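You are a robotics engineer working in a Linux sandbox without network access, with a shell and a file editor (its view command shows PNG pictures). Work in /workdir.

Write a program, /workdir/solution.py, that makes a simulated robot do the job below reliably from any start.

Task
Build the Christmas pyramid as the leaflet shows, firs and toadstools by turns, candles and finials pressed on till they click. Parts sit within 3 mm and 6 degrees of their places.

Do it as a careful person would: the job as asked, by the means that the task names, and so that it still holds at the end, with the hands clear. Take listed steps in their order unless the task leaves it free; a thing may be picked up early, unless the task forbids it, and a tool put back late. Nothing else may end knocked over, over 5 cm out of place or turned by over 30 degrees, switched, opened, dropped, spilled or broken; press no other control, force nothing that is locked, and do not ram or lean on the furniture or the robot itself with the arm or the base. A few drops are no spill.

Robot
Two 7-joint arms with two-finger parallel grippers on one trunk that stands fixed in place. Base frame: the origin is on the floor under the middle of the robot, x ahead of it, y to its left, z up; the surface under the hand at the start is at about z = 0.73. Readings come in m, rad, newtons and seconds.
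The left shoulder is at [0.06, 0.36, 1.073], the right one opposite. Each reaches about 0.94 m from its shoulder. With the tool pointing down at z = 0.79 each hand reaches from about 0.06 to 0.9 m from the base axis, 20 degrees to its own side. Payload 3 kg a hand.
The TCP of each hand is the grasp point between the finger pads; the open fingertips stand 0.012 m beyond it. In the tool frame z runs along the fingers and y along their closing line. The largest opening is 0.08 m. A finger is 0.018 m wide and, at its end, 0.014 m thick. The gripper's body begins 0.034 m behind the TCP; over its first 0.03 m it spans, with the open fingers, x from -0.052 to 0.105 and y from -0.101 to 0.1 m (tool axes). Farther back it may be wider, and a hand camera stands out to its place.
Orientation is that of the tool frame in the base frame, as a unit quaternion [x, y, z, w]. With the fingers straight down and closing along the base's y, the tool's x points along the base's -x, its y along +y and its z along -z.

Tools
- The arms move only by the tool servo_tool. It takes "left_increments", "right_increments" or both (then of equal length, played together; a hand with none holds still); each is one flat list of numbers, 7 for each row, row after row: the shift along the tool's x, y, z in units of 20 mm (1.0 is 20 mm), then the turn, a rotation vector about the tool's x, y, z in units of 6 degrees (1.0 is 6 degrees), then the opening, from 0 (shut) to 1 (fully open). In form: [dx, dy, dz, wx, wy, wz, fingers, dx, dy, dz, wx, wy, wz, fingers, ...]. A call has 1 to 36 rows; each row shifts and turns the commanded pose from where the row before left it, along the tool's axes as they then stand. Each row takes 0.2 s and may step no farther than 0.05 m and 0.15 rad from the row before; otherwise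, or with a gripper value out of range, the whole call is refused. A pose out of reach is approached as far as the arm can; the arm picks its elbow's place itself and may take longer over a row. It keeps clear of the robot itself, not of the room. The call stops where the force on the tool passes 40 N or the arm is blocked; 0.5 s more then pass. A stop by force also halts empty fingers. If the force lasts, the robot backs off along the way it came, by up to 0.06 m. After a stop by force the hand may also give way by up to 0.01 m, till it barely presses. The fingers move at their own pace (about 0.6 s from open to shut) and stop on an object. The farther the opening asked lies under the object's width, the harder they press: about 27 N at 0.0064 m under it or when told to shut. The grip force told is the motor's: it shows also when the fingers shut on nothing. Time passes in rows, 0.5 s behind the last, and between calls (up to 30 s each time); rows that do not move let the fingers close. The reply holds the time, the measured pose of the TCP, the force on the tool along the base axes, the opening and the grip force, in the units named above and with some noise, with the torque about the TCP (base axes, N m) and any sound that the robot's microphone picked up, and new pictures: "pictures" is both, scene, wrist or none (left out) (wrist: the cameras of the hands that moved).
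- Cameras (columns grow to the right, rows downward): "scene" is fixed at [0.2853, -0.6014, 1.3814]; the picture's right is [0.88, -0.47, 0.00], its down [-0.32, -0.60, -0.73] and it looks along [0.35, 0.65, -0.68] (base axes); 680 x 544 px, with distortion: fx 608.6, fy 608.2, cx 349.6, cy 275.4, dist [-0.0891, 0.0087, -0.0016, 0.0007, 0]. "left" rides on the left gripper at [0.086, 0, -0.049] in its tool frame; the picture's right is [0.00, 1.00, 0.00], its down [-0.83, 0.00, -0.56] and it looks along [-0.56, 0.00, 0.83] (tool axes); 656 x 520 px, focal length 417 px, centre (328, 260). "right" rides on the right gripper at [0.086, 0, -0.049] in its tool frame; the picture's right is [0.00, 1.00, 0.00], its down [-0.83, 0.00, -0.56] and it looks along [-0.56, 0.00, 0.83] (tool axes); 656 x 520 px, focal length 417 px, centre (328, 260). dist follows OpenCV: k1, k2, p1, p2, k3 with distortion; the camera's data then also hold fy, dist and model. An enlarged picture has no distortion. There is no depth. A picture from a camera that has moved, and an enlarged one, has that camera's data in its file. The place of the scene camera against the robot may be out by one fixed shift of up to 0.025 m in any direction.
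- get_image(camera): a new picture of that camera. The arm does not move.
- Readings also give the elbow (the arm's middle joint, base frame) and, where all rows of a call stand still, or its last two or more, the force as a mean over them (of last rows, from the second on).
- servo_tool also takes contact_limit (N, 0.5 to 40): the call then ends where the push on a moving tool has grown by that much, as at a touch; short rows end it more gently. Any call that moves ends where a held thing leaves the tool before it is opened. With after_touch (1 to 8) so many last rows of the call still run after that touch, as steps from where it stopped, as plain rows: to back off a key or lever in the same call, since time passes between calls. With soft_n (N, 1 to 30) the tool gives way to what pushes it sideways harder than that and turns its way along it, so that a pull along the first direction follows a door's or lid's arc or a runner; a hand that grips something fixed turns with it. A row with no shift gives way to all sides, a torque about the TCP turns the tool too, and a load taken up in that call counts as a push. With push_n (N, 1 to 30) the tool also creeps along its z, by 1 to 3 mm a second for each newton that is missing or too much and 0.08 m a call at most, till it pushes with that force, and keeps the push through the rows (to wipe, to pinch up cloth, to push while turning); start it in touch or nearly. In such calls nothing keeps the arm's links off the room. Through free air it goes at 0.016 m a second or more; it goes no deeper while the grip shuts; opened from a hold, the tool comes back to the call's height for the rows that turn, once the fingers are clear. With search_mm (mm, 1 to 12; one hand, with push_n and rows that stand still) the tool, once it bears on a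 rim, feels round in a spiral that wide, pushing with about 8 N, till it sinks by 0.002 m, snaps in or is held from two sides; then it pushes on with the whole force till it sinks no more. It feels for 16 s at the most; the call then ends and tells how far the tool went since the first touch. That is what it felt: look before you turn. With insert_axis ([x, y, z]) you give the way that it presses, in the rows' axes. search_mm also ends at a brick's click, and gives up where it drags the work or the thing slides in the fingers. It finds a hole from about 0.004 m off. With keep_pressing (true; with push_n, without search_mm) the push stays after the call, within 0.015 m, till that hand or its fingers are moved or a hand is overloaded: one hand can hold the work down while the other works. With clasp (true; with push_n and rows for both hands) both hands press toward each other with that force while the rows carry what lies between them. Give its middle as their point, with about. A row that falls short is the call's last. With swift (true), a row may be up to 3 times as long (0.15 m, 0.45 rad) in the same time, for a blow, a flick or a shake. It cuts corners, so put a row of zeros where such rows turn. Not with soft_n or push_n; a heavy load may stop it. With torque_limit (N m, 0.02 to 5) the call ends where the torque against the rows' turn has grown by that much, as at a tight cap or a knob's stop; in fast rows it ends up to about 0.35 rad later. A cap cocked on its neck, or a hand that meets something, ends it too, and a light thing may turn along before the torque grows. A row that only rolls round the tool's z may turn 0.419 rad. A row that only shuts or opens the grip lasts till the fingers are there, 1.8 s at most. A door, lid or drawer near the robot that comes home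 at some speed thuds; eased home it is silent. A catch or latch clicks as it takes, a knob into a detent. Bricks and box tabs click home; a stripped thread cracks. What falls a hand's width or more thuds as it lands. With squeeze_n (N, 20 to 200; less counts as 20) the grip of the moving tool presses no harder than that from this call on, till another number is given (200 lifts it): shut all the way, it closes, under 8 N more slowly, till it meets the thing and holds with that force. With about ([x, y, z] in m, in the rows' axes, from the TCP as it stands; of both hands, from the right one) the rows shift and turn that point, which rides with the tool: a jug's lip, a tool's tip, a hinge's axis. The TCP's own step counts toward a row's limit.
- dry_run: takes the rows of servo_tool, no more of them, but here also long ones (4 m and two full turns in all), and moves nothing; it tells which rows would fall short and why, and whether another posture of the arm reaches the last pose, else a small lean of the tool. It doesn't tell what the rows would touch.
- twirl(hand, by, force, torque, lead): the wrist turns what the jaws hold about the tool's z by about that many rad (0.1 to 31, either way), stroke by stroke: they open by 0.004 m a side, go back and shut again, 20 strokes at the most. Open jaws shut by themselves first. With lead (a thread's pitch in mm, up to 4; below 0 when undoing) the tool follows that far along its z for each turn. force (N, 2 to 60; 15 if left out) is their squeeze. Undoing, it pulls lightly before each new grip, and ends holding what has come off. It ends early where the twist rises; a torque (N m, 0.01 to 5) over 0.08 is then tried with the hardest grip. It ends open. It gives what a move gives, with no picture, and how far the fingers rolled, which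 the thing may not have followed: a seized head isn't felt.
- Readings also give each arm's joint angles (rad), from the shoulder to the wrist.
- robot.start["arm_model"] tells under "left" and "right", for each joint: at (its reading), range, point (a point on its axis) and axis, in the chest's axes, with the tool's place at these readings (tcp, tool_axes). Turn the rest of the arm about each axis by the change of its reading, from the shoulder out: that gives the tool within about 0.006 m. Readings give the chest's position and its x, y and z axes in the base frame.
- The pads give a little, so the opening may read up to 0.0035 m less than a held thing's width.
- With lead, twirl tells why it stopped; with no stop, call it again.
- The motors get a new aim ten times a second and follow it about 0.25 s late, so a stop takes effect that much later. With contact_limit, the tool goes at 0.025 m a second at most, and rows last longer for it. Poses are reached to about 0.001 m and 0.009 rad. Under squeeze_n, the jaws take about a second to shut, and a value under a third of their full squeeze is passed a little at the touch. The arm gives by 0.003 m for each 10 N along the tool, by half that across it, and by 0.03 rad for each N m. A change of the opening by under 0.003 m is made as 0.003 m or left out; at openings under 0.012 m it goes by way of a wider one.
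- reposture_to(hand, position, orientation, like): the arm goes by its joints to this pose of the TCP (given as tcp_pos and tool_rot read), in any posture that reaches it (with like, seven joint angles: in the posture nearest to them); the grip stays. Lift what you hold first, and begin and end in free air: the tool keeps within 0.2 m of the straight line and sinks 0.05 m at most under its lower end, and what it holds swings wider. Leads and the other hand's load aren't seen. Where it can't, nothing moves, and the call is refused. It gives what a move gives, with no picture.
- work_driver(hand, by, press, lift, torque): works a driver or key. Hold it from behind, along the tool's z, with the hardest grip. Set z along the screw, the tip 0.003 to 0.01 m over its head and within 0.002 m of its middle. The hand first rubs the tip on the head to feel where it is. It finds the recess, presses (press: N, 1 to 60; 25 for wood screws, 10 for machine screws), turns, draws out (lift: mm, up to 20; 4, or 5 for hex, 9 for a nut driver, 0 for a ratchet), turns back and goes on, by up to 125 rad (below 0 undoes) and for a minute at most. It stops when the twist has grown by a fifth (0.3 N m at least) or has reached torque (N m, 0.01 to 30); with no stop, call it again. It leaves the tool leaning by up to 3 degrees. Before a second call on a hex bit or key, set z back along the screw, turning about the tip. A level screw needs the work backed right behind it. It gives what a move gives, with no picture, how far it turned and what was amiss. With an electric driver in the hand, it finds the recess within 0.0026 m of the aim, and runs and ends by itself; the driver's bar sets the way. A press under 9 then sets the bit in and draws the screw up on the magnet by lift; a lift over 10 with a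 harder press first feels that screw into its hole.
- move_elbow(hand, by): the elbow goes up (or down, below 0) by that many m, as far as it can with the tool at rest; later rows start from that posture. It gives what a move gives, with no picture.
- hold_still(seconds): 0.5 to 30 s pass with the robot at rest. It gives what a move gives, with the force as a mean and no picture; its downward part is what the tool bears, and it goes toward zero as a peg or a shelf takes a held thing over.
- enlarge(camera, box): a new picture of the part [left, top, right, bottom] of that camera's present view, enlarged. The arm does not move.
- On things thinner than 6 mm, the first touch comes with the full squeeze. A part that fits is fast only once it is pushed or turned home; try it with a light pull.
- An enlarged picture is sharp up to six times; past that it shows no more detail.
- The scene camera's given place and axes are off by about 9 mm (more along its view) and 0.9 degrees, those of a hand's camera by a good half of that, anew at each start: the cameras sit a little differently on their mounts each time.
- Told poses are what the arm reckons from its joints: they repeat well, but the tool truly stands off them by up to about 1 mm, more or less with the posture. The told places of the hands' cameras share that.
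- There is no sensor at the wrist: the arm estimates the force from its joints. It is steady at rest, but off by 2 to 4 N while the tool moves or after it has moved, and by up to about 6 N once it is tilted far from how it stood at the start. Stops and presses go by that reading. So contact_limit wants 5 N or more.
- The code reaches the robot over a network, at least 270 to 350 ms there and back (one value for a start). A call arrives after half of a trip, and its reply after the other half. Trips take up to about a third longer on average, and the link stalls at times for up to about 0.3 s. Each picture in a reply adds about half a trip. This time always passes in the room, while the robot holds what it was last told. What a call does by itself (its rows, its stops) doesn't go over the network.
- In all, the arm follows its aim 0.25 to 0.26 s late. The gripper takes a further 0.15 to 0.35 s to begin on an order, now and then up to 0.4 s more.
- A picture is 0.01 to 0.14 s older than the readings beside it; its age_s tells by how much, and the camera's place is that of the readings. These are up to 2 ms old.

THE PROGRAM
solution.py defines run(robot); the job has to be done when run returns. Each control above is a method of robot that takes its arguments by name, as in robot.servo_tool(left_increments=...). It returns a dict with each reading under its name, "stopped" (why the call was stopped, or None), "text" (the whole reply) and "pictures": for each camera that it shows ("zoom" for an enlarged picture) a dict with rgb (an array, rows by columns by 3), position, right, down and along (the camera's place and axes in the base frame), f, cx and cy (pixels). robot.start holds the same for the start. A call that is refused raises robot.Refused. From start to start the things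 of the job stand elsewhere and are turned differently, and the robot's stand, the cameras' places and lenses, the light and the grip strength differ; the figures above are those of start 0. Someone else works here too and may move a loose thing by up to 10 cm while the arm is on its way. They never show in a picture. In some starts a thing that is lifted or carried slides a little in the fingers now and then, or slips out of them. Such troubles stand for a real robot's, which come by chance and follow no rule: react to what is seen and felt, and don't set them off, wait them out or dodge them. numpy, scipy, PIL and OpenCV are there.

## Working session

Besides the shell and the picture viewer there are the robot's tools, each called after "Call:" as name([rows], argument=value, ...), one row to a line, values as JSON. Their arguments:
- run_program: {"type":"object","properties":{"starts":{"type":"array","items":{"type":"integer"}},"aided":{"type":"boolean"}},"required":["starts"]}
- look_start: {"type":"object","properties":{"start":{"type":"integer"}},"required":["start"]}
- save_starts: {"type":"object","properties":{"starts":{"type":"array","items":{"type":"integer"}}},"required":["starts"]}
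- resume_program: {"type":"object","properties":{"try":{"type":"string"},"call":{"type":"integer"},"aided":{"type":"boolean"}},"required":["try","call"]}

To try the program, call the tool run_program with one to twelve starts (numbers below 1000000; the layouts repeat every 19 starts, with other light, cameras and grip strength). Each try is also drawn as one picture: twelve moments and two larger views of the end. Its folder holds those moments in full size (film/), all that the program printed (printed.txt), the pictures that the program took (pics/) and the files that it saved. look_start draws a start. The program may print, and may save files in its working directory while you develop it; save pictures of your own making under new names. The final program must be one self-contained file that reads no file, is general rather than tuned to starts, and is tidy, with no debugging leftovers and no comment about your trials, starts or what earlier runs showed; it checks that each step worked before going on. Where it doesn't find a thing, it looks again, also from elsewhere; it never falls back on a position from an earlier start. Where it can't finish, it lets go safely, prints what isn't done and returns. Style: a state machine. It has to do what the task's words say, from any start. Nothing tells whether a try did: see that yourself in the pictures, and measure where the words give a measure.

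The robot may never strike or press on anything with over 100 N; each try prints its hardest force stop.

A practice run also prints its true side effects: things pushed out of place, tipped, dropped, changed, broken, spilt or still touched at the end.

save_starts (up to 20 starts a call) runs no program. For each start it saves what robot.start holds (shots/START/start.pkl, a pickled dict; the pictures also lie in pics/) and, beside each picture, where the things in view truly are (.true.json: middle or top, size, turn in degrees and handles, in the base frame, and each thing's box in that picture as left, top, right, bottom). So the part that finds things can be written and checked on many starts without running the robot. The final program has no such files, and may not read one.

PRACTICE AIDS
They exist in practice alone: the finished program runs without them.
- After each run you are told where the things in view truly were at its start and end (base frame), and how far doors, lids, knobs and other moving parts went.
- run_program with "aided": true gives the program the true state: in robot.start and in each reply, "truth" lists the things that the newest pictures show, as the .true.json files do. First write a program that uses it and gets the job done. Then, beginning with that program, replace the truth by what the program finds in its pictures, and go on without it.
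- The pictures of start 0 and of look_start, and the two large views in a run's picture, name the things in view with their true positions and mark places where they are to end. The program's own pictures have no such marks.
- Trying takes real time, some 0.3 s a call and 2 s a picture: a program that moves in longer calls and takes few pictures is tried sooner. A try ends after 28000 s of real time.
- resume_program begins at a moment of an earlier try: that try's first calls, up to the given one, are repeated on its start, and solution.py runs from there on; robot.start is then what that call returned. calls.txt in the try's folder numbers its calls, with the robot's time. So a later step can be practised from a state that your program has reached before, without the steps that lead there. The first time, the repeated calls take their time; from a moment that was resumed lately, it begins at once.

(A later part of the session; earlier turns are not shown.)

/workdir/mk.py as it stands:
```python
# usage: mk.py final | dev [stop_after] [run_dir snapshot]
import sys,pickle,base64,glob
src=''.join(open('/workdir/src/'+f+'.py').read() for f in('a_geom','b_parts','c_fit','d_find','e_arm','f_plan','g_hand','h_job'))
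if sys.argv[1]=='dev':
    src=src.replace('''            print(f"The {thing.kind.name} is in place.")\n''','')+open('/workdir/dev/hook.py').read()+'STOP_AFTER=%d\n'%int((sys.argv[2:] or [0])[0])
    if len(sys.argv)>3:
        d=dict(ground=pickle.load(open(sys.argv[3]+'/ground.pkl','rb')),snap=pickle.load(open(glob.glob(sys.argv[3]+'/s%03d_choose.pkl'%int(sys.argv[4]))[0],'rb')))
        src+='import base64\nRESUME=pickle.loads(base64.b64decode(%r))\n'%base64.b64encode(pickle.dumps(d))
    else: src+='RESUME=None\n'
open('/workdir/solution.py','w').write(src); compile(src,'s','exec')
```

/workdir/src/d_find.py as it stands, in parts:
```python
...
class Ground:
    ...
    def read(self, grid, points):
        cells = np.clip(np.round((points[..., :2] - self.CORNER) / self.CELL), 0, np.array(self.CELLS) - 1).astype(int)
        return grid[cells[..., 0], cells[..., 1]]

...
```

Call:
run_program(starts=[100,101,102,103,104,105])

```text
start 100: the program ran to its end; ended at 693 s after 278 calls; force stops 0; side effects: none; picture: runs/020_start100/film.png
truly, at the start (base frame, m): pyramid foot middle [0.755, 0.106, 0.752], turned 12.0 degrees; pyramid turntable middle [0.858, 0.345, 0.829], turned -89.0 degrees; little fir middle [0.72, 0.526, 0.758], turned 111.0 degrees; toadstool middle [0.75, 0.365, 0.761], turned 70.0 degrees; little fir middle [0.834, 0.478, 0.768], turned 2.0 degrees; toadstool middle [0.759, 0.288, 0.761], turned -89.0 degrees; cross beam middle [0.692, 0.362, 0.754], turned -89.0 degrees; turned pillar middle [0.71, -0.065, 0.814], turned -90.0 degrees; turned pillar middle [0.645, -0.065, 0.814], turned -90.0 degrees; vane wheel middle [0.803, -0.175, 0.774], turned -90.0 degrees; red finial middle [0.572, -0.072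, 0.739], turned -75.0 degrees; red finial middle [0.648, -0.301, 0.739], turned -109.0 degrees; pyramid candle middle [0.691, -0.12, 0.775], turned -90.0 degrees; pyramid candle middle [0.691, -0.164, 0.775], turned -90.0 degrees; pyramid candle middle [0.691, -0.208, 0.775], turned -90.0 degrees; pyramid candle middle [0.691, -0.252, 0.775], turned -90.0 degrees
truly, at the end (base frame, m): pyramid foot middle [0.689, 0.091, 0.752], turned -11.0 degrees; pyramid turntable middle [0.689, 0.091, 0.843], turned 171.0 degrees; little fir middle [0.661, 0.071, 0.81], turned -114.0 degrees; toadstool middle [0.668, 0.119, 0.803], turned 25.0 degrees; little fir middle [0.718, 0.112, 0.81], turned -142.0 degrees; toadstool middle [0.71, 0.063, 0.804], turned 37.0 degrees; cross beam middle [0.689, 0.091, 0.884], turned 169.0 degrees; turned pillar middle [0.76, 0.078, 0.829], turned -75.0 degrees; turned pillar middle [0.619, 0.105, 0.829], turned -61.0 degrees; vane wheel middle [0.689, 0.092, 0.94], turned -75.0 degrees; red finial middle [0.619, 0.105, 0.902], turned -68.0 degrees; red finial middle [0.76, 0.078, 0.902], turned 99.0 degrees; pyramid candle middle [0.646, 0.154, 0.791], turned -90.0 degrees; pyramid candle middle [0.752, 0.134, 0.791], turned -136.0 degrees; pyramid candle middle [0.732, 0.028, 0.791], turned -31.0 degrees; pyramid candle middle [0.626, 0.048, 0.791], turned -61.0 degrees
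approach: the foot is not where it was
The foot is in place.
The turntable is in place.
The fir is in place.
The toadstool is in place.
The fir is in place.
The toadstool is in place.
The pillar is in place.
The pillar is in place.
The candle is in place.
The candle is in place.
The candle is in place.
The candle is in place.
The beam is in place.
The finial is in place.
The finial is in place.
The vane wheel is in place.
The pyramid is built.

start 101: the program ran to its end; ended at 378 s after 160 calls; force stops 0; side effects: py table on the floor; picture: runs/020_start101/film.png
truly, at the start (base frame, m): pyramid foot middle [0.759, 0.187, 0.752], turned -87.0 degrees; pyramid turntable middle [0.824, 0.396, 0.829], turned 84.0 degrees; little fir middle [0.706, 0.609, 0.758], turned 11.0 degrees; toadstool middle [0.737, 0.436, 0.761], turned -91.0 degrees; little fir middle [0.737, 0.486, 0.768], turned -91.0 degrees; toadstool middle [0.736, 0.386, 0.761], turned -91.0 degrees; cross beam middle [0.672, 0.462, 0.754], turned -91.0 degrees; turned pillar middle [0.71, 0.035, 0.814], turned -90.0 degrees; turned pillar middle [0.645, 0.035, 0.814], turned -90.0 degrees; vane wheel middle [0.803, -0.075, 0.774], turned -90.0 degrees; red finial middle [0.628, -0.007, 0.749], turned -39.0 degrees; red finial middle [0.641, -0.19, 0.739], turned 96.0 degrees; pyramid candle middle [0.691, -0.02, 0.775], turned -90.0 degrees; pyramid candle middle [0.691, -0.064, 0.775], turned -90.0 degrees; pyramid candle middle [0.691, -0.108, 0.775], turned -90.0 degrees; pyramid candle middle [0.691, -0.152, 0.775], turned -90.0 degrees
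truly, at the end (base frame, m): pyramid foot middle [0.689, 0.18, 0.752], turned -10.0 degrees; pyramid turntable middle [0.32, -0.324, 0.031], turned -169.0 degrees; little fir middle [0.706, 0.609, 0.758], turned 11.0 degrees; toadstool middle [0.737, 0.436, 0.761], turned -91.0 degrees; little fir middle [0.737, 0.486, 0.768], turned -91.0 degrees; toadstool middle [0.736, 0.386, 0.761], turned -91.0 degrees; cross beam middle [0.672, 0.462, 0.754], turned -91.0 degrees; turned pillar middle [0.71, 0.035, 0.814], turned -90.0 degrees; turned pillar middle [0.645, 0.035, 0.814], turned -90.0 degrees; vane wheel middle [0.803, -0.075, 0.774], turned -90.0 degrees; red finial middle [0.628, -0.007, 0.749], turned -39.0 degrees; red finial middle [0.641, -0.19, 0.739], turned 96.0 degrees; pyramid candle middle [0.691, -0.02, 0.775], turned -90.0 degrees; pyramid candle middle [0.691, -0.064, 0.775], turned -90.0 degrees; pyramid candle middle [0.691, -0.108, 0.775], turned -90.0 degrees; pyramid candle middle [0.691, -0.152, 0.775], turned -90.0 degrees
The foot is in place.
approach: the turntable lies 113 mm and 28 degrees off
approach: the turntable is not where it was
approach: the turntable is not where it was
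aim: the pyramid does not show as expected
aim: the pyramid does not show as expected
aim: the pyramid does not show as expected
choose: no way is free to move the turntable
choose: no way is free to move the turntable
choose: no way is free to move the turntable
choose: no way is free to move the turntable
choose: no way is free to move the turntable
choose: no way is free to move the turntable
choose: no way is free to move the turntable
choose: no way is free to move the turntable
choose: no way is free to move the turntable
choose: no way is free to move the turntable
choose: no way is free to move the turntable
Not done: 1 turntable, 2 fir, 2 toadstool, 2 pillar, 4 candle, 1 beam, 2 finial, 1 vane wheel

start 102: the program ran to its end; ended at 687 s after 272 calls; force stops 0; side effects: none; picture: runs/020_start102/film.png
truly, at the start (base frame, m): pyramid foot middle [0.753, 0.056, 0.752], turned -86.0 degrees; pyramid turntable middle [0.808, 0.313, 0.829], turned 78.0 degrees; little fir middle [0.708, 0.435, 0.758], turned 130.0 degrees; toadstool middle [0.69, 0.23, 0.761], turned -61.0 degrees; little fir middle [0.67, 0.335, 0.768], turned -90.0 degrees; toadstool middle [0.832, 0.173, 0.743], turned -132.0 degrees; cross beam middle [0.572, 0.197, 0.746], turned 82.0 degrees; turned pillar middle [0.665, -0.116, 0.814], turned -87.0 degrees; turned pillar middle [0.6, -0.119, 0.814], turned -87.0 degrees; vane wheel middle [0.763, -0.222, 0.774], turned -87.0 degrees; red finial middle [0.534, -0.236, 0.739], turned -40.0 degrees; red finial middle [0.61, -0.356, 0.739], turned -119.0 degrees; pyramid candle middle [0.649, -0.172, 0.775], turned -87.0 degrees; pyramid candle middle [0.651, -0.216, 0.775], turned -87.0 degrees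; pyramid candle middle [0.653, -0.26, 0.775], turned -87.0 degrees; pyramid candle middle [0.655, -0.304, 0.775], turned -87.0 degrees
truly, at the end (base frame, m): pyramid foot middle [0.678, 0.03, 0.752], turned -10.0 degrees; pyramid turntable middle [0.678, 0.03, 0.843], turned 168.0 degrees; little fir middle [0.707, 0.049, 0.81], turned 85.0 degrees; toadstool middle [0.697, 0.001, 0.804], turned 163.0 degrees; little fir middle [0.649, 0.012, 0.81], turned 73.0 degrees; toadstool middle [0.66, 0.059, 0.803], turned -72.0 degrees; cross beam middle [0.678, 0.03, 0.884], turned 170.0 degrees; turned pillar middle [0.749, 0.018, 0.829], turned -88.0 degrees; turned pillar middle [0.607, 0.042, 0.829], turned -102.0 degrees; vane wheel middle [0.678, 0.03, 0.94], turned -57.0 degrees; red finial middle [0.75, 0.018, 0.902], turned 50.0 degrees; red finial middle [0.607, 0.042, 0.902], turned -7.0 degrees; pyramid candle middle [0.634, 0.093, 0.791], turned -59.0 degrees; pyramid candle middle [0.741, 0.075, 0.791], turned -148.0 degrees; pyramid candle middle [0.616, -0.014, 0.791], turned -72.0 degrees; pyramid candle middle [0.723, -0.032, 0.791], turned -27.0 degrees
The foot is in place.
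The turntable is in place.
The fir is in place.
The toadstool is in place.
The fir is in place.
The toadstool is in place.
The pillar is in place.
The pillar is in place.
The candle is in place.
The candle is in place.
The candle is in place.
The candle is in place.
approach: there is no room for the fingers beside the beam
The beam is in place.
The finial is in place.
The finial is in place.
The vane wheel is in place.
The pyramid is built.

start 103: the program ran to its end; ended at 769 s after 301 calls; force stops 0; side effects: none; picture: runs/020_start103/film.png
truly, at the start (base frame, m): pyramid foot middle [0.797, 0.14, 0.752], turned -96.0 degrees; pyramid turntable middle [0.843, 0.341, 0.829], turned -56.0 degrees; little fir middle [0.655, 0.551, 0.758], turned -164.0 degrees; toadstool middle [0.72, 0.385, 0.761], turned -90.0 degrees; little fir middle [0.72, 0.435, 0.768], turned -90.0 degrees; toadstool middle [0.684, 0.27, 0.743], turned -175.0 degrees; cross beam middle [0.655, 0.41, 0.754], turned -90.0 degrees; turned pillar middle [0.71, -0.015, 0.814], turned -90.0 degrees; turned pillar middle [0.645, -0.015, 0.814], turned -90.0 degrees; vane wheel middle [0.803, -0.125, 0.774], turned -90.0 degrees; red finial middle [0.627, -0.102, 0.749], turned 175.0 degrees; red finial middle [0.642, -0.18, 0.751], turned -90.0 degrees; pyramid candle middle [0.691, -0.07, 0.775], turned -90.0 degrees; pyramid candle middle [0.691, -0.114, 0.775], turned -90.0 degrees; pyramid candle middle [0.691, -0.158, 0.775], turned -90.0 degrees; pyramid candle middle [0.691, -0.202, 0.775], turned -90.0 degrees
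truly, at the end (base frame, m): pyramid foot middle [0.688, 0.129, 0.752], turned -8.0 degrees; pyramid turntable middle [0.688, 0.129, 0.843], turned -42.0 degrees; little fir middle [0.723, 0.131, 0.81], turned -164.0 degrees; toadstool middle [0.69, 0.094, 0.803], turned 47.0 degrees; little fir middle [0.653, 0.127, 0.81], turned -15.0 degrees; toadstool middle [0.686, 0.163, 0.804], turned 161.0 degrees; cross beam middle [0.688, 0.129, 0.884], turned -9.0 degrees; turned pillar middle [0.76, 0.119, 0.828], turned 0.0 degrees; turned pillar middle [0.617, 0.14, 0.828], turned -74.0 degrees; vane wheel middle [0.688, 0.129, 0.94], turned -60.0 degrees; red finial middle [0.76, 0.119, 0.902], turned 86.0 degrees; red finial middle [0.617, 0.14, 0.902], turned 16.0 degrees; pyramid candle middle [0.643, 0.19, 0.791], turned -88.0 degrees; pyramid candle middle [0.75, 0.174, 0.791], turned -120.0 degrees; pyramid candle middle [0.734, 0.068, 0.791], turned -16.0 degrees; pyramid candle middle [0.627, 0.083, 0.791], turned -61.0 degrees
The foot is in place.
The turntable is in place.
The fir is in place.
approach: the toadstool lies 78 mm and 81 degrees off
check: the toadstool is not home: 3.9 mm and 5.6 degrees off
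The toadstool is in place.
The fir is in place.
The toadstool is in place.
The pillar is in place.
The pillar is in place.
The candle is in place.
The candle is in place.
The candle is in place.
The candle is in place.
The beam is in place.
The finial is in place.
The finial is in place.
The vane wheel is in place.
The pyramid is built.

start 104: the program ran to its end; ended at 724 s after 279 calls; force stops 1, the hardest at 40 N; side effects: none; picture: runs/020_start104/film.png
truly, at the start (base frame, m): pyramid foot middle [0.717, 0.103, 0.752], turned -88.0 degrees; pyramid turntable middle [0.767, 0.374, 0.829], turned -90.0 degrees; little fir middle [0.648, 0.501, 0.758], turned -122.0 degrees; toadstool middle [0.67, 0.335, 0.761], turned -90.0 degrees; little fir middle [0.67, 0.385, 0.768], turned -90.0 degrees; toadstool middle [0.619, 0.197, 0.743], turned 11.0 degrees; cross beam middle [0.605, 0.36, 0.754], turned -90.0 degrees; turned pillar middle [0.659, -0.057, 0.814], turned -87.0 degrees; turned pillar middle [0.594, -0.06, 0.814], turned -87.0 degrees; vane wheel middle [0.759, -0.161, 0.774], turned -87.0 degrees; red finial middle [0.599, -0.16, 0.749], turned 119.0 degrees; red finial middle [0.58, -0.335, 0.739], turned -120.0 degrees; pyramid candle middle [0.643, -0.113, 0.775], turned -87.0 degrees; pyramid candle middle [0.646, -0.157, 0.775], turned -87.0 degrees; pyramid candle middle [0.649, -0.2, 0.775], turned -87.0 degrees; pyramid candle middle [0.651, -0.244, 0.775], turned -87.0 degrees
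truly, at the end (base frame, m): pyramid foot middle [0.728, 0.09, 0.752], turned -9.0 degrees; pyramid turntable middle [0.728, 0.09, 0.843], turned -77.0 degrees; little fir middle [0.757, 0.071, 0.81], turned 165.0 degrees; toadstool middle [0.71, 0.06, 0.803], turned 74.0 degrees; little fir middle [0.698, 0.108, 0.81], turned -15.0 degrees; toadstool middle [0.746, 0.12, 0.803], turned 42.0 degrees; cross beam middle [0.728, 0.09, 0.884], turned 171.0 degrees; turned pillar middle [0.799, 0.078, 0.829], turned -86.0 degrees; turned pillar middle [0.657, 0.101, 0.829], turned -87.0 degrees; vane wheel middle [0.728, 0.09, 0.94], turned -57.0 degrees; red finial middle [0.657, 0.101, 0.902], turned 155.0 degrees; red finial middle [0.799, 0.078, 0.902], turned -84.0 degrees; pyramid candle middle [0.683, 0.152, 0.791], turned -85.0 degrees; pyramid candle middle [0.79, 0.134, 0.791], turned -111.0 degrees; pyramid candle middle [0.773, 0.028, 0.791], turned -121.0 degrees; pyramid candle middle [0.666, 0.045, 0.791], turned -71.0 degrees
The foot is in place.
The turntable is in place.
The fir is in place.
The toadstool is in place.
The fir is in place.
check: the toadstool does not show where it was put
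The pillar is in place.
The pillar is in place.
The candle is in place.
The candle is in place.
The candle is in place.
The candle is in place.
The beam is in place.
The finial is in place.
The finial is in place.
The vane wheel is in place.
The pyramid is built.

start 105: the program ran to its end; ended at 724 s after 291 calls; force stops 0; side effects: none; picture: runs/020_start105/film.png
truly, at the start (base frame, m): pyramid foot middle [0.767, 0.141, 0.752], turned -91.0 degrees; pyramid turntable middle [0.868, 0.396, 0.829], turned 50.0 degrees; little fir middle [0.671, 0.486, 0.768], turned -126.0 degrees; toadstool middle [0.71, 0.377, 0.761], turned 125.0 degrees; little fir middle [0.72, 0.435, 0.768], turned -90.0 degrees; toadstool middle [0.832, 0.273, 0.743], turned 177.0 degrees; cross beam middle [0.653, 0.363, 0.754], turned -96.0 degrees; turned pillar middle [0.71, -0.007, 0.814], turned -90.0 degrees; turned pillar middle [0.645, -0.006, 0.814], turned -90.0 degrees; vane wheel middle [0.802, -0.117, 0.774], turned -90.0 degrees; red finial middle [0.63, -0.057, 0.749], turned -149.0 degrees; red finial middle [0.622, -0.201, 0.749], turned -75.0 degrees; pyramid candle middle [0.691, -0.061, 0.775], turned -90.0 degrees; pyramid candle middle [0.69, -0.105, 0.775], turned -90.0 degrees; pyramid candle middle [0.69, -0.149, 0.775], turned -90.0 degrees; pyramid candle middle [0.69, -0.193, 0.775], turned -90.0 degrees
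truly, at the end (base frame, m): pyramid foot middle [0.689, 0.14, 0.752], turned -11.0 degrees; pyramid turntable middle [0.689, 0.14, 0.843], turned -131.0 degrees; little fir middle [0.692, 0.105, 0.81], turned 55.0 degrees; toadstool middle [0.724, 0.142, 0.803], turned 141.0 degrees; little fir middle [0.687, 0.174, 0.81], turned -59.0 degrees; toadstool middle [0.654, 0.137, 0.804], turned -139.0 degrees; cross beam middle [0.689, 0.14, 0.884], turned -11.0 degrees; turned pillar middle [0.76, 0.127, 0.829], turned -91.0 degrees; turned pillar middle [0.618, 0.153, 0.829], turned -77.0 degrees; vane wheel middle [0.689, 0.139, 0.94], turned -61.0 degrees; red finial middle [0.76, 0.127, 0.902], turned 78.0 degrees; red finial middle [0.618, 0.153, 0.902], turned 152.0 degrees; pyramid candle middle [0.646, 0.203, 0.791], turned -90.0 degrees; pyramid candle middle [0.752, 0.183, 0.791], turned -89.0 degrees; pyramid candle middle [0.626, 0.097, 0.791], turned -165.0 degrees; pyramid candle middle [0.732, 0.077, 0.791], turned -16.0 degrees
The foot is in place.
The turntable is in place.
The fir is in place.
The toadstool is in place.
The fir is in place.
The toadstool is in place.
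The pillar is in place.
The pillar is in place.
The candle is in place.
The candle is in place.
The candle is in place.
The candle is in place.
The beam is in place.
The finial is in place.
The finial is in place.
The vane wheel is in place.
The pyramid is built.
```

View /workdir/runs/020_start101/film.png

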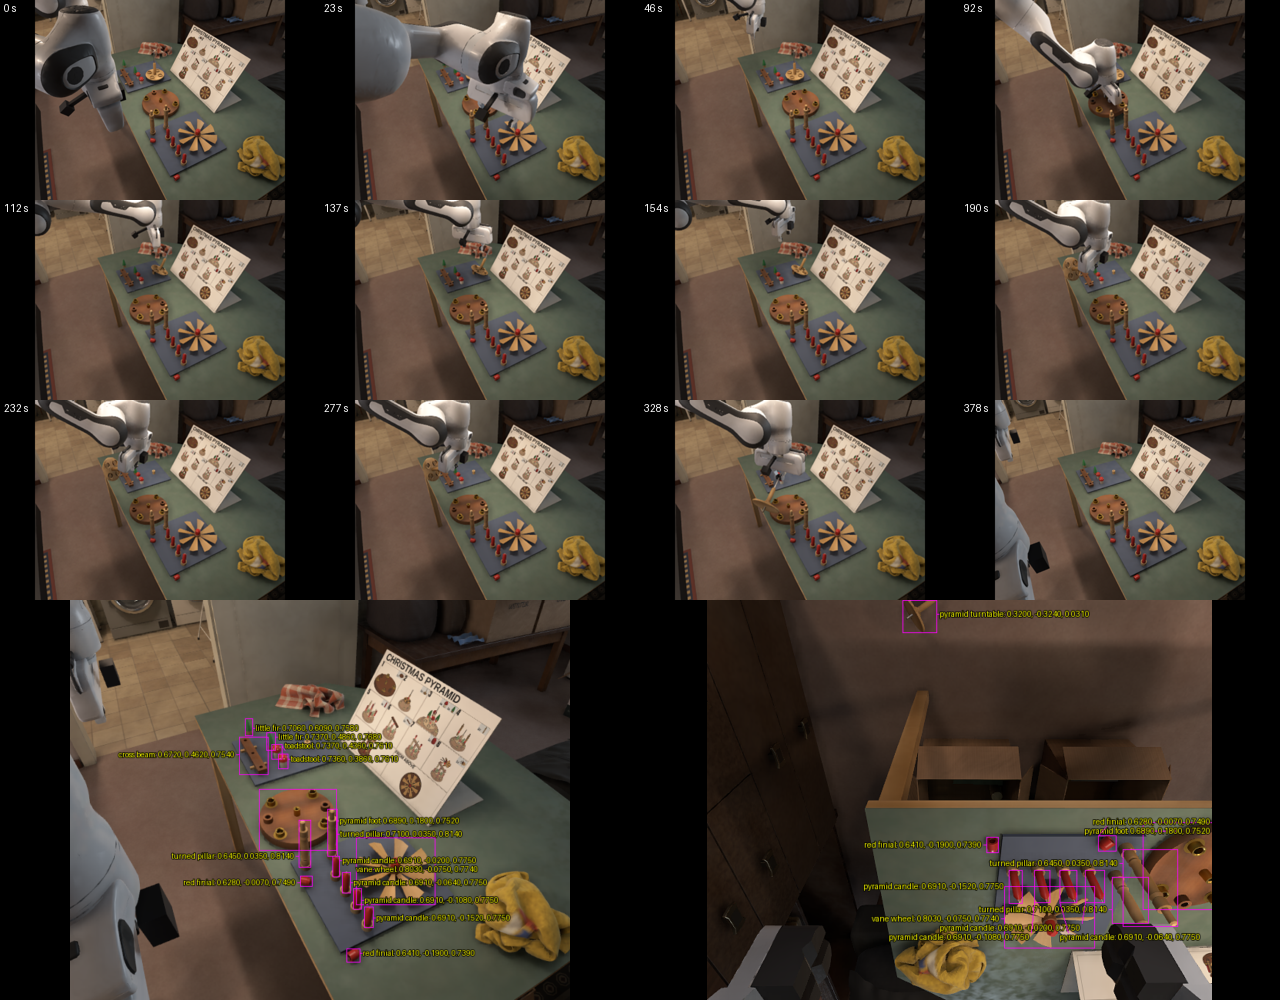

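```bash
cd /workdir && cp solution.py dev/final_v1.py && python3 mk.py dev 7 && cat runs/020_start101/calls.txt | sed -n '30,160p' | awk '{printf "%s:%s:%s ",$1,$2,substr($4,1,5)}'; grep -n "stop" runs/020_start104/calls.txt | head
```

```text
30:92.8:servo 31:97.7:servo 32:99.2:servo 33:101.4:servo 34:105.1:repos 35:106.6:repos 36:108.7:servo 37:112.3:servo 38:114.4:repos 39:114.8:get_i 40:117.4:repos 41:117.7:get_i 42:120.0:repos 43:120.4:get_i 44:124.0:repos 45:125.8:servo 46:128.8:servo 47:131.3:repos 48:131.6:get_i 49:134.3:repos 50:134.6:get_i 51:136.9:repos 52:137.3:get_i 53:145.9:repos 54:147.7:servo 55:151.2:servo 56:153.6:repos 57:153.9:get_i 58:156.6:repos 59:156.9:get_i 60:159.2:repos 61:159.5:get_i 62:168.5:repos 63:170.2:servo 64:173.8:servo 65:175.3:servo 66:177.7:servo 67:180.2:repos 68:182.7:repos 69:183.8:servo 70:185.4:servo 71:189.5:repos 72:189.9:get_i 73:192.4:repos 74:192.7:get_i 75:195.0:repos 76:195.3:get_i 77:203.4:repos 78:204.5:servo 79:206.1:servo 80:210.6:repos 81:211.0:get_i 82:213.6:repos 83:213.9:get_i 84:216.1:repos 85:216.5:get_i 86:224.5:repos 87:225.5:servo 88:227.2:servo 89:231.6:repos 90:231.9:get_i 91:234.5:repos 92:235.0:get_i 93:237.2:repos 94:237.5:get_i 95:243.0:repos 96:243.3:get_i 97:245.9:repos 98:246.2:get_i 99:248.4:repos 100:248.8:get_i 101:254.5:repos 102:254.8:get_i 103:257.4:repos 104:257.7:get_i 105:260.0:repos 106:260.3:get_i 107:265.9:repos 108:266.3:get_i 109:268.9:repos 110:269.2:get_i 111:271.4:repos 112:271.8:get_i 113:277.5:repos 114:277.8:get_i 115:280.4:repos 116:280.7:get_i 117:282.9:repos 118:283.3:get_i 119:288.8:repos 120:289.1:get_i 121:291.7:repos 122:292.0:get_i 123:294.2:repos 124:294.5:get_i 125:299.7:repos 126:300.0:get_i 127:302.6:repos 128:302.9:get_i 129:305.2:repos 130:305.5:get_i 131:310.9:repos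 132:311.2:get_i 133:313.8:repos 134:314.2:get_i 135:316.4:repos 136:316.8:get_i 137:322.2:repos 138:322.6:get_i 139:325.1:repos 140:325.4:get_i 141:327.7:repos 142:328.0:get_i 143:333.5:repos 144:333.8:get_i 145:336.4:repos 146:336.8:get_i 147:339.0:repos 148:339.3:get_i 149:344.8:repos 150:345.1:get_i 151:347.7:repos 152:348.0:get_i 153:350.3:repos 154:350.6:get_i 155:361.2:servo 156:365.6:servo 157:367.6:servo 158:372.7:servo 159:375.6:repos 160:377.8:repos 
```

Call:
run_program(starts=[101,104], aided=true)

```text
start 101: the program ran to its end; ended at 280 s after 109 calls; force stops 0; side effects: none; picture: runs/021_start101/film.png
truly, at the start (base frame, m): pyramid foot middle [0.759, 0.187, 0.752], turned -87.0 degrees; pyramid turntable middle [0.824, 0.396, 0.829], turned 84.0 degrees; little fir middle [0.706, 0.609, 0.758], turned 11.0 degrees; toadstool middle [0.737, 0.436, 0.761], turned -91.0 degrees; little fir middle [0.737, 0.486, 0.768], turned -91.0 degrees; toadstool middle [0.736, 0.386, 0.761], turned -91.0 degrees; cross beam middle [0.672, 0.462, 0.754], turned -91.0 degrees; turned pillar middle [0.71, 0.035, 0.814], turned -90.0 degrees; turned pillar middle [0.645, 0.035, 0.814], turned -90.0 degrees; vane wheel middle [0.803, -0.075, 0.774], turned -90.0 degrees; red finial middle [0.628, -0.007, 0.749], turned -39.0 degrees; red finial middle [0.641, -0.19, 0.739], turned 96.0 degrees; pyramid candle middle [0.691, -0.02, 0.775], turned -90.0 degrees; pyramid candle middle [0.691, -0.064, 0.775], turned -90.0 degrees; pyramid candle middle [0.691, -0.108, 0.775], turned -90.0 degrees; pyramid candle middle [0.691, -0.152, 0.775], turned -90.0 degrees
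truly, at the end (base frame, m): pyramid foot middle [0.689, 0.19, 0.752], turned -10.0 degrees; pyramid turntable middle [0.688, 0.19, 0.843], turned 67.0 degrees; little fir middle [0.675, 0.222, 0.81], turned 8.0 degrees; toadstool middle [0.72, 0.203, 0.804], turned 120.0 degrees; little fir middle [0.701, 0.158, 0.81], turned 118.0 degrees; toadstool middle [0.656, 0.177, 0.803], turned -108.0 degrees; cross beam middle [0.672, 0.462, 0.754], turned -91.0 degrees; turned pillar middle [0.759, 0.178, 0.828], turned -75.0 degrees; turned pillar middle [0.645, 0.035, 0.814], turned -90.0 degrees; vane wheel middle [0.803, -0.075, 0.774], turned -90.0 degrees; red finial middle [0.627, -0.008, 0.749], turned -129.0 degrees; red finial middle [0.641, -0.19, 0.739], turned 96.0 degrees; pyramid candle middle [0.691, -0.02, 0.775], turned -90.0 degrees; pyramid candle middle [0.691, -0.064, 0.775], turned -90.0 degrees; pyramid candle middle [0.691, -0.108, 0.775], turned -90.0 degrees; pyramid candle middle [0.691, -0.152, 0.775], turned -90.0 degrees
Not done: 1 pillar, 4 candle, 1 beam, 2 finial, 1 vane wheel
sim 279 real 311 cpu 70 calls 109 views 49

start 104: the program ran to its end; ended at 501 s after 198 calls; force stops 0; side effects: none; picture: runs/021_start104/film.png
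truly, at the start (base frame, m): pyramid foot middle [0.717, 0.103, 0.752], turned -88.0 degrees; pyramid turntable middle [0.767, 0.374, 0.829], turned -90.0 degrees; little fir middle [0.648, 0.501, 0.758], turned -122.0 degrees; toadstool middle [0.67, 0.335, 0.761], turned -90.0 degrees; little fir middle [0.67, 0.385, 0.768], turned -90.0 degrees; toadstool middle [0.619, 0.197, 0.743], turned 11.0 degrees; cross beam middle [0.605, 0.36, 0.754], turned -90.0 degrees; turned pillar middle [0.659, -0.057, 0.814], turned -87.0 degrees; turned pillar middle [0.594, -0.06, 0.814], turned -87.0 degrees; vane wheel middle [0.759, -0.161, 0.774], turned -87.0 degrees; red finial middle [0.599, -0.16, 0.749], turned 119.0 degrees; red finial middle [0.58, -0.335, 0.739], turned -120.0 degrees; pyramid candle middle [0.643, -0.113, 0.775], turned -87.0 degrees; pyramid candle middle [0.646, -0.157, 0.775], turned -87.0 degrees; pyramid candle middle [0.649, -0.2, 0.775], turned -87.0 degrees; pyramid candle middle [0.651, -0.244, 0.775], turned -87.0 degrees
truly, at the end (base frame, m): pyramid foot middle [0.729, 0.091, 0.752], turned -10.0 degrees; pyramid turntable middle [0.728, 0.089, 0.843], turned -90.0 degrees; little fir middle [0.753, 0.065, 0.81], turned 103.0 degrees; toadstool middle [0.704, 0.065, 0.803], turned 105.0 degrees; little fir middle [0.704, 0.115, 0.81], turned -1.0 degrees; toadstool middle [0.766, 0.147, 0.775], turned -86.0 degrees; cross beam middle [0.605, 0.36, 0.754], turned -90.0 degrees; turned pillar middle [0.659, -0.057, 0.814], turned -87.0 degrees; turned pillar middle [0.594, -0.06, 0.814], turned -87.0 degrees; vane wheel middle [0.759, -0.161, 0.774], turned -87.0 degrees; red finial middle [0.599, -0.16, 0.749], turned 119.0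 degrees; red finial middle [0.58, -0.335, 0.739], turned -120.0 degrees; pyramid candle middle [0.643, -0.113, 0.775], turned -87.0 degrees; pyramid candle middle [0.646, -0.157, 0.775], turned -87.0 degrees; pyramid candle middle [0.649, -0.2, 0.775], turned -87.0 degrees; pyramid candle middle [0.651, -0.244, 0.775], turned -87.0 degrees
approach: the turntable lies 57 mm and 22 degrees off
convey: the turntable has left the fingers
check: the toadstool is not home: 0.7 mm and 17.7 degrees off
Not found: toadstool
Not done: 1 toadstool, 2 pillar, 4 candle, 1 beam, 2 finial, 1 vane wheel
sim 501 real 579 cpu 159 calls 198 views 88
```

```bash
cd /workdir && ls runs/020_start101/pics | grep png | tr '\n' ' '; python3 - <<'E'
import cv2,glob,numpy as np
fs=sorted(glob.glob('/workdir/runs/020_start101/pics/*_left.png'))
print(len(fs)); print(open(fs[10].replace('.png','.json')).read()[:600])
E
```

```text
000_left.png 000_right.png 000_scene.png 004_right.png 006_right.png 009_right.png 011_right.png 014_right.png 018_left.png 020_left.png 023_left.png 025_left.png 028_left.png 032_left.png 039_left.png 043_left.png 047_left.png 051_left.png 053_left.png 056_left.png 058_left.png 062_left.png 064_left.png 067_left.png 070_left.png 074_left.png 076_left.png 078_left.png 081_left.png 088_left.png 092_left.png 094_left.png 096_left.png 099_left.png 102_left.png 104_left.png 107_left.png 109_left.png 113_left.png 115_left.png 117_left.png 119_left.png 122_left.png 124_left.png 126_left.png 128_left.png 131_left.png 133_left.png 135_left.png 137_left.png 140_left.png 142_left.png 144_left.png 146_left.png 148_left.png 151_left.png 153_left.png 155_left.png 157_left.png 160_left.png 162_left.png 164_left.png 166_left.png 168_left.png 171_left.png 173_left.png 175_left.png 177_left.png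 179_left.png 182_left.png 184_left.png 64
{"position": [0.7622, 0.5627, 1.015], "right": [0.766, 0.6429, 0.0002], "down": [0.5324, -0.6346, 0.5602], "along": [0.3603, -0.4289, -0.8283], "f": 416.9, "cx": 328.0, "cy": 260.0, "age_s": 0.042}
```

```bash
cd /workdir && python3 - <<'E'
import cv2,numpy as np
ns=(47,51,58,62,70,74,81,88,92)
ims=[cv2.putText(cv2.resize(cv2.imread('/workdir/runs/020_start101/pics/%03d_left.png'%n),None,fx=.72,fy=.72,interpolation=cv2.INTER_AREA),str(n),(5,25),0,.8,(0,255,255),2) for n in ns]
cv2.imwrite('view/a.png',np.vstack([np.hstack(ims[i:i+3]) for i in (0,3,6)]))
E
```

```text
(no output)
```

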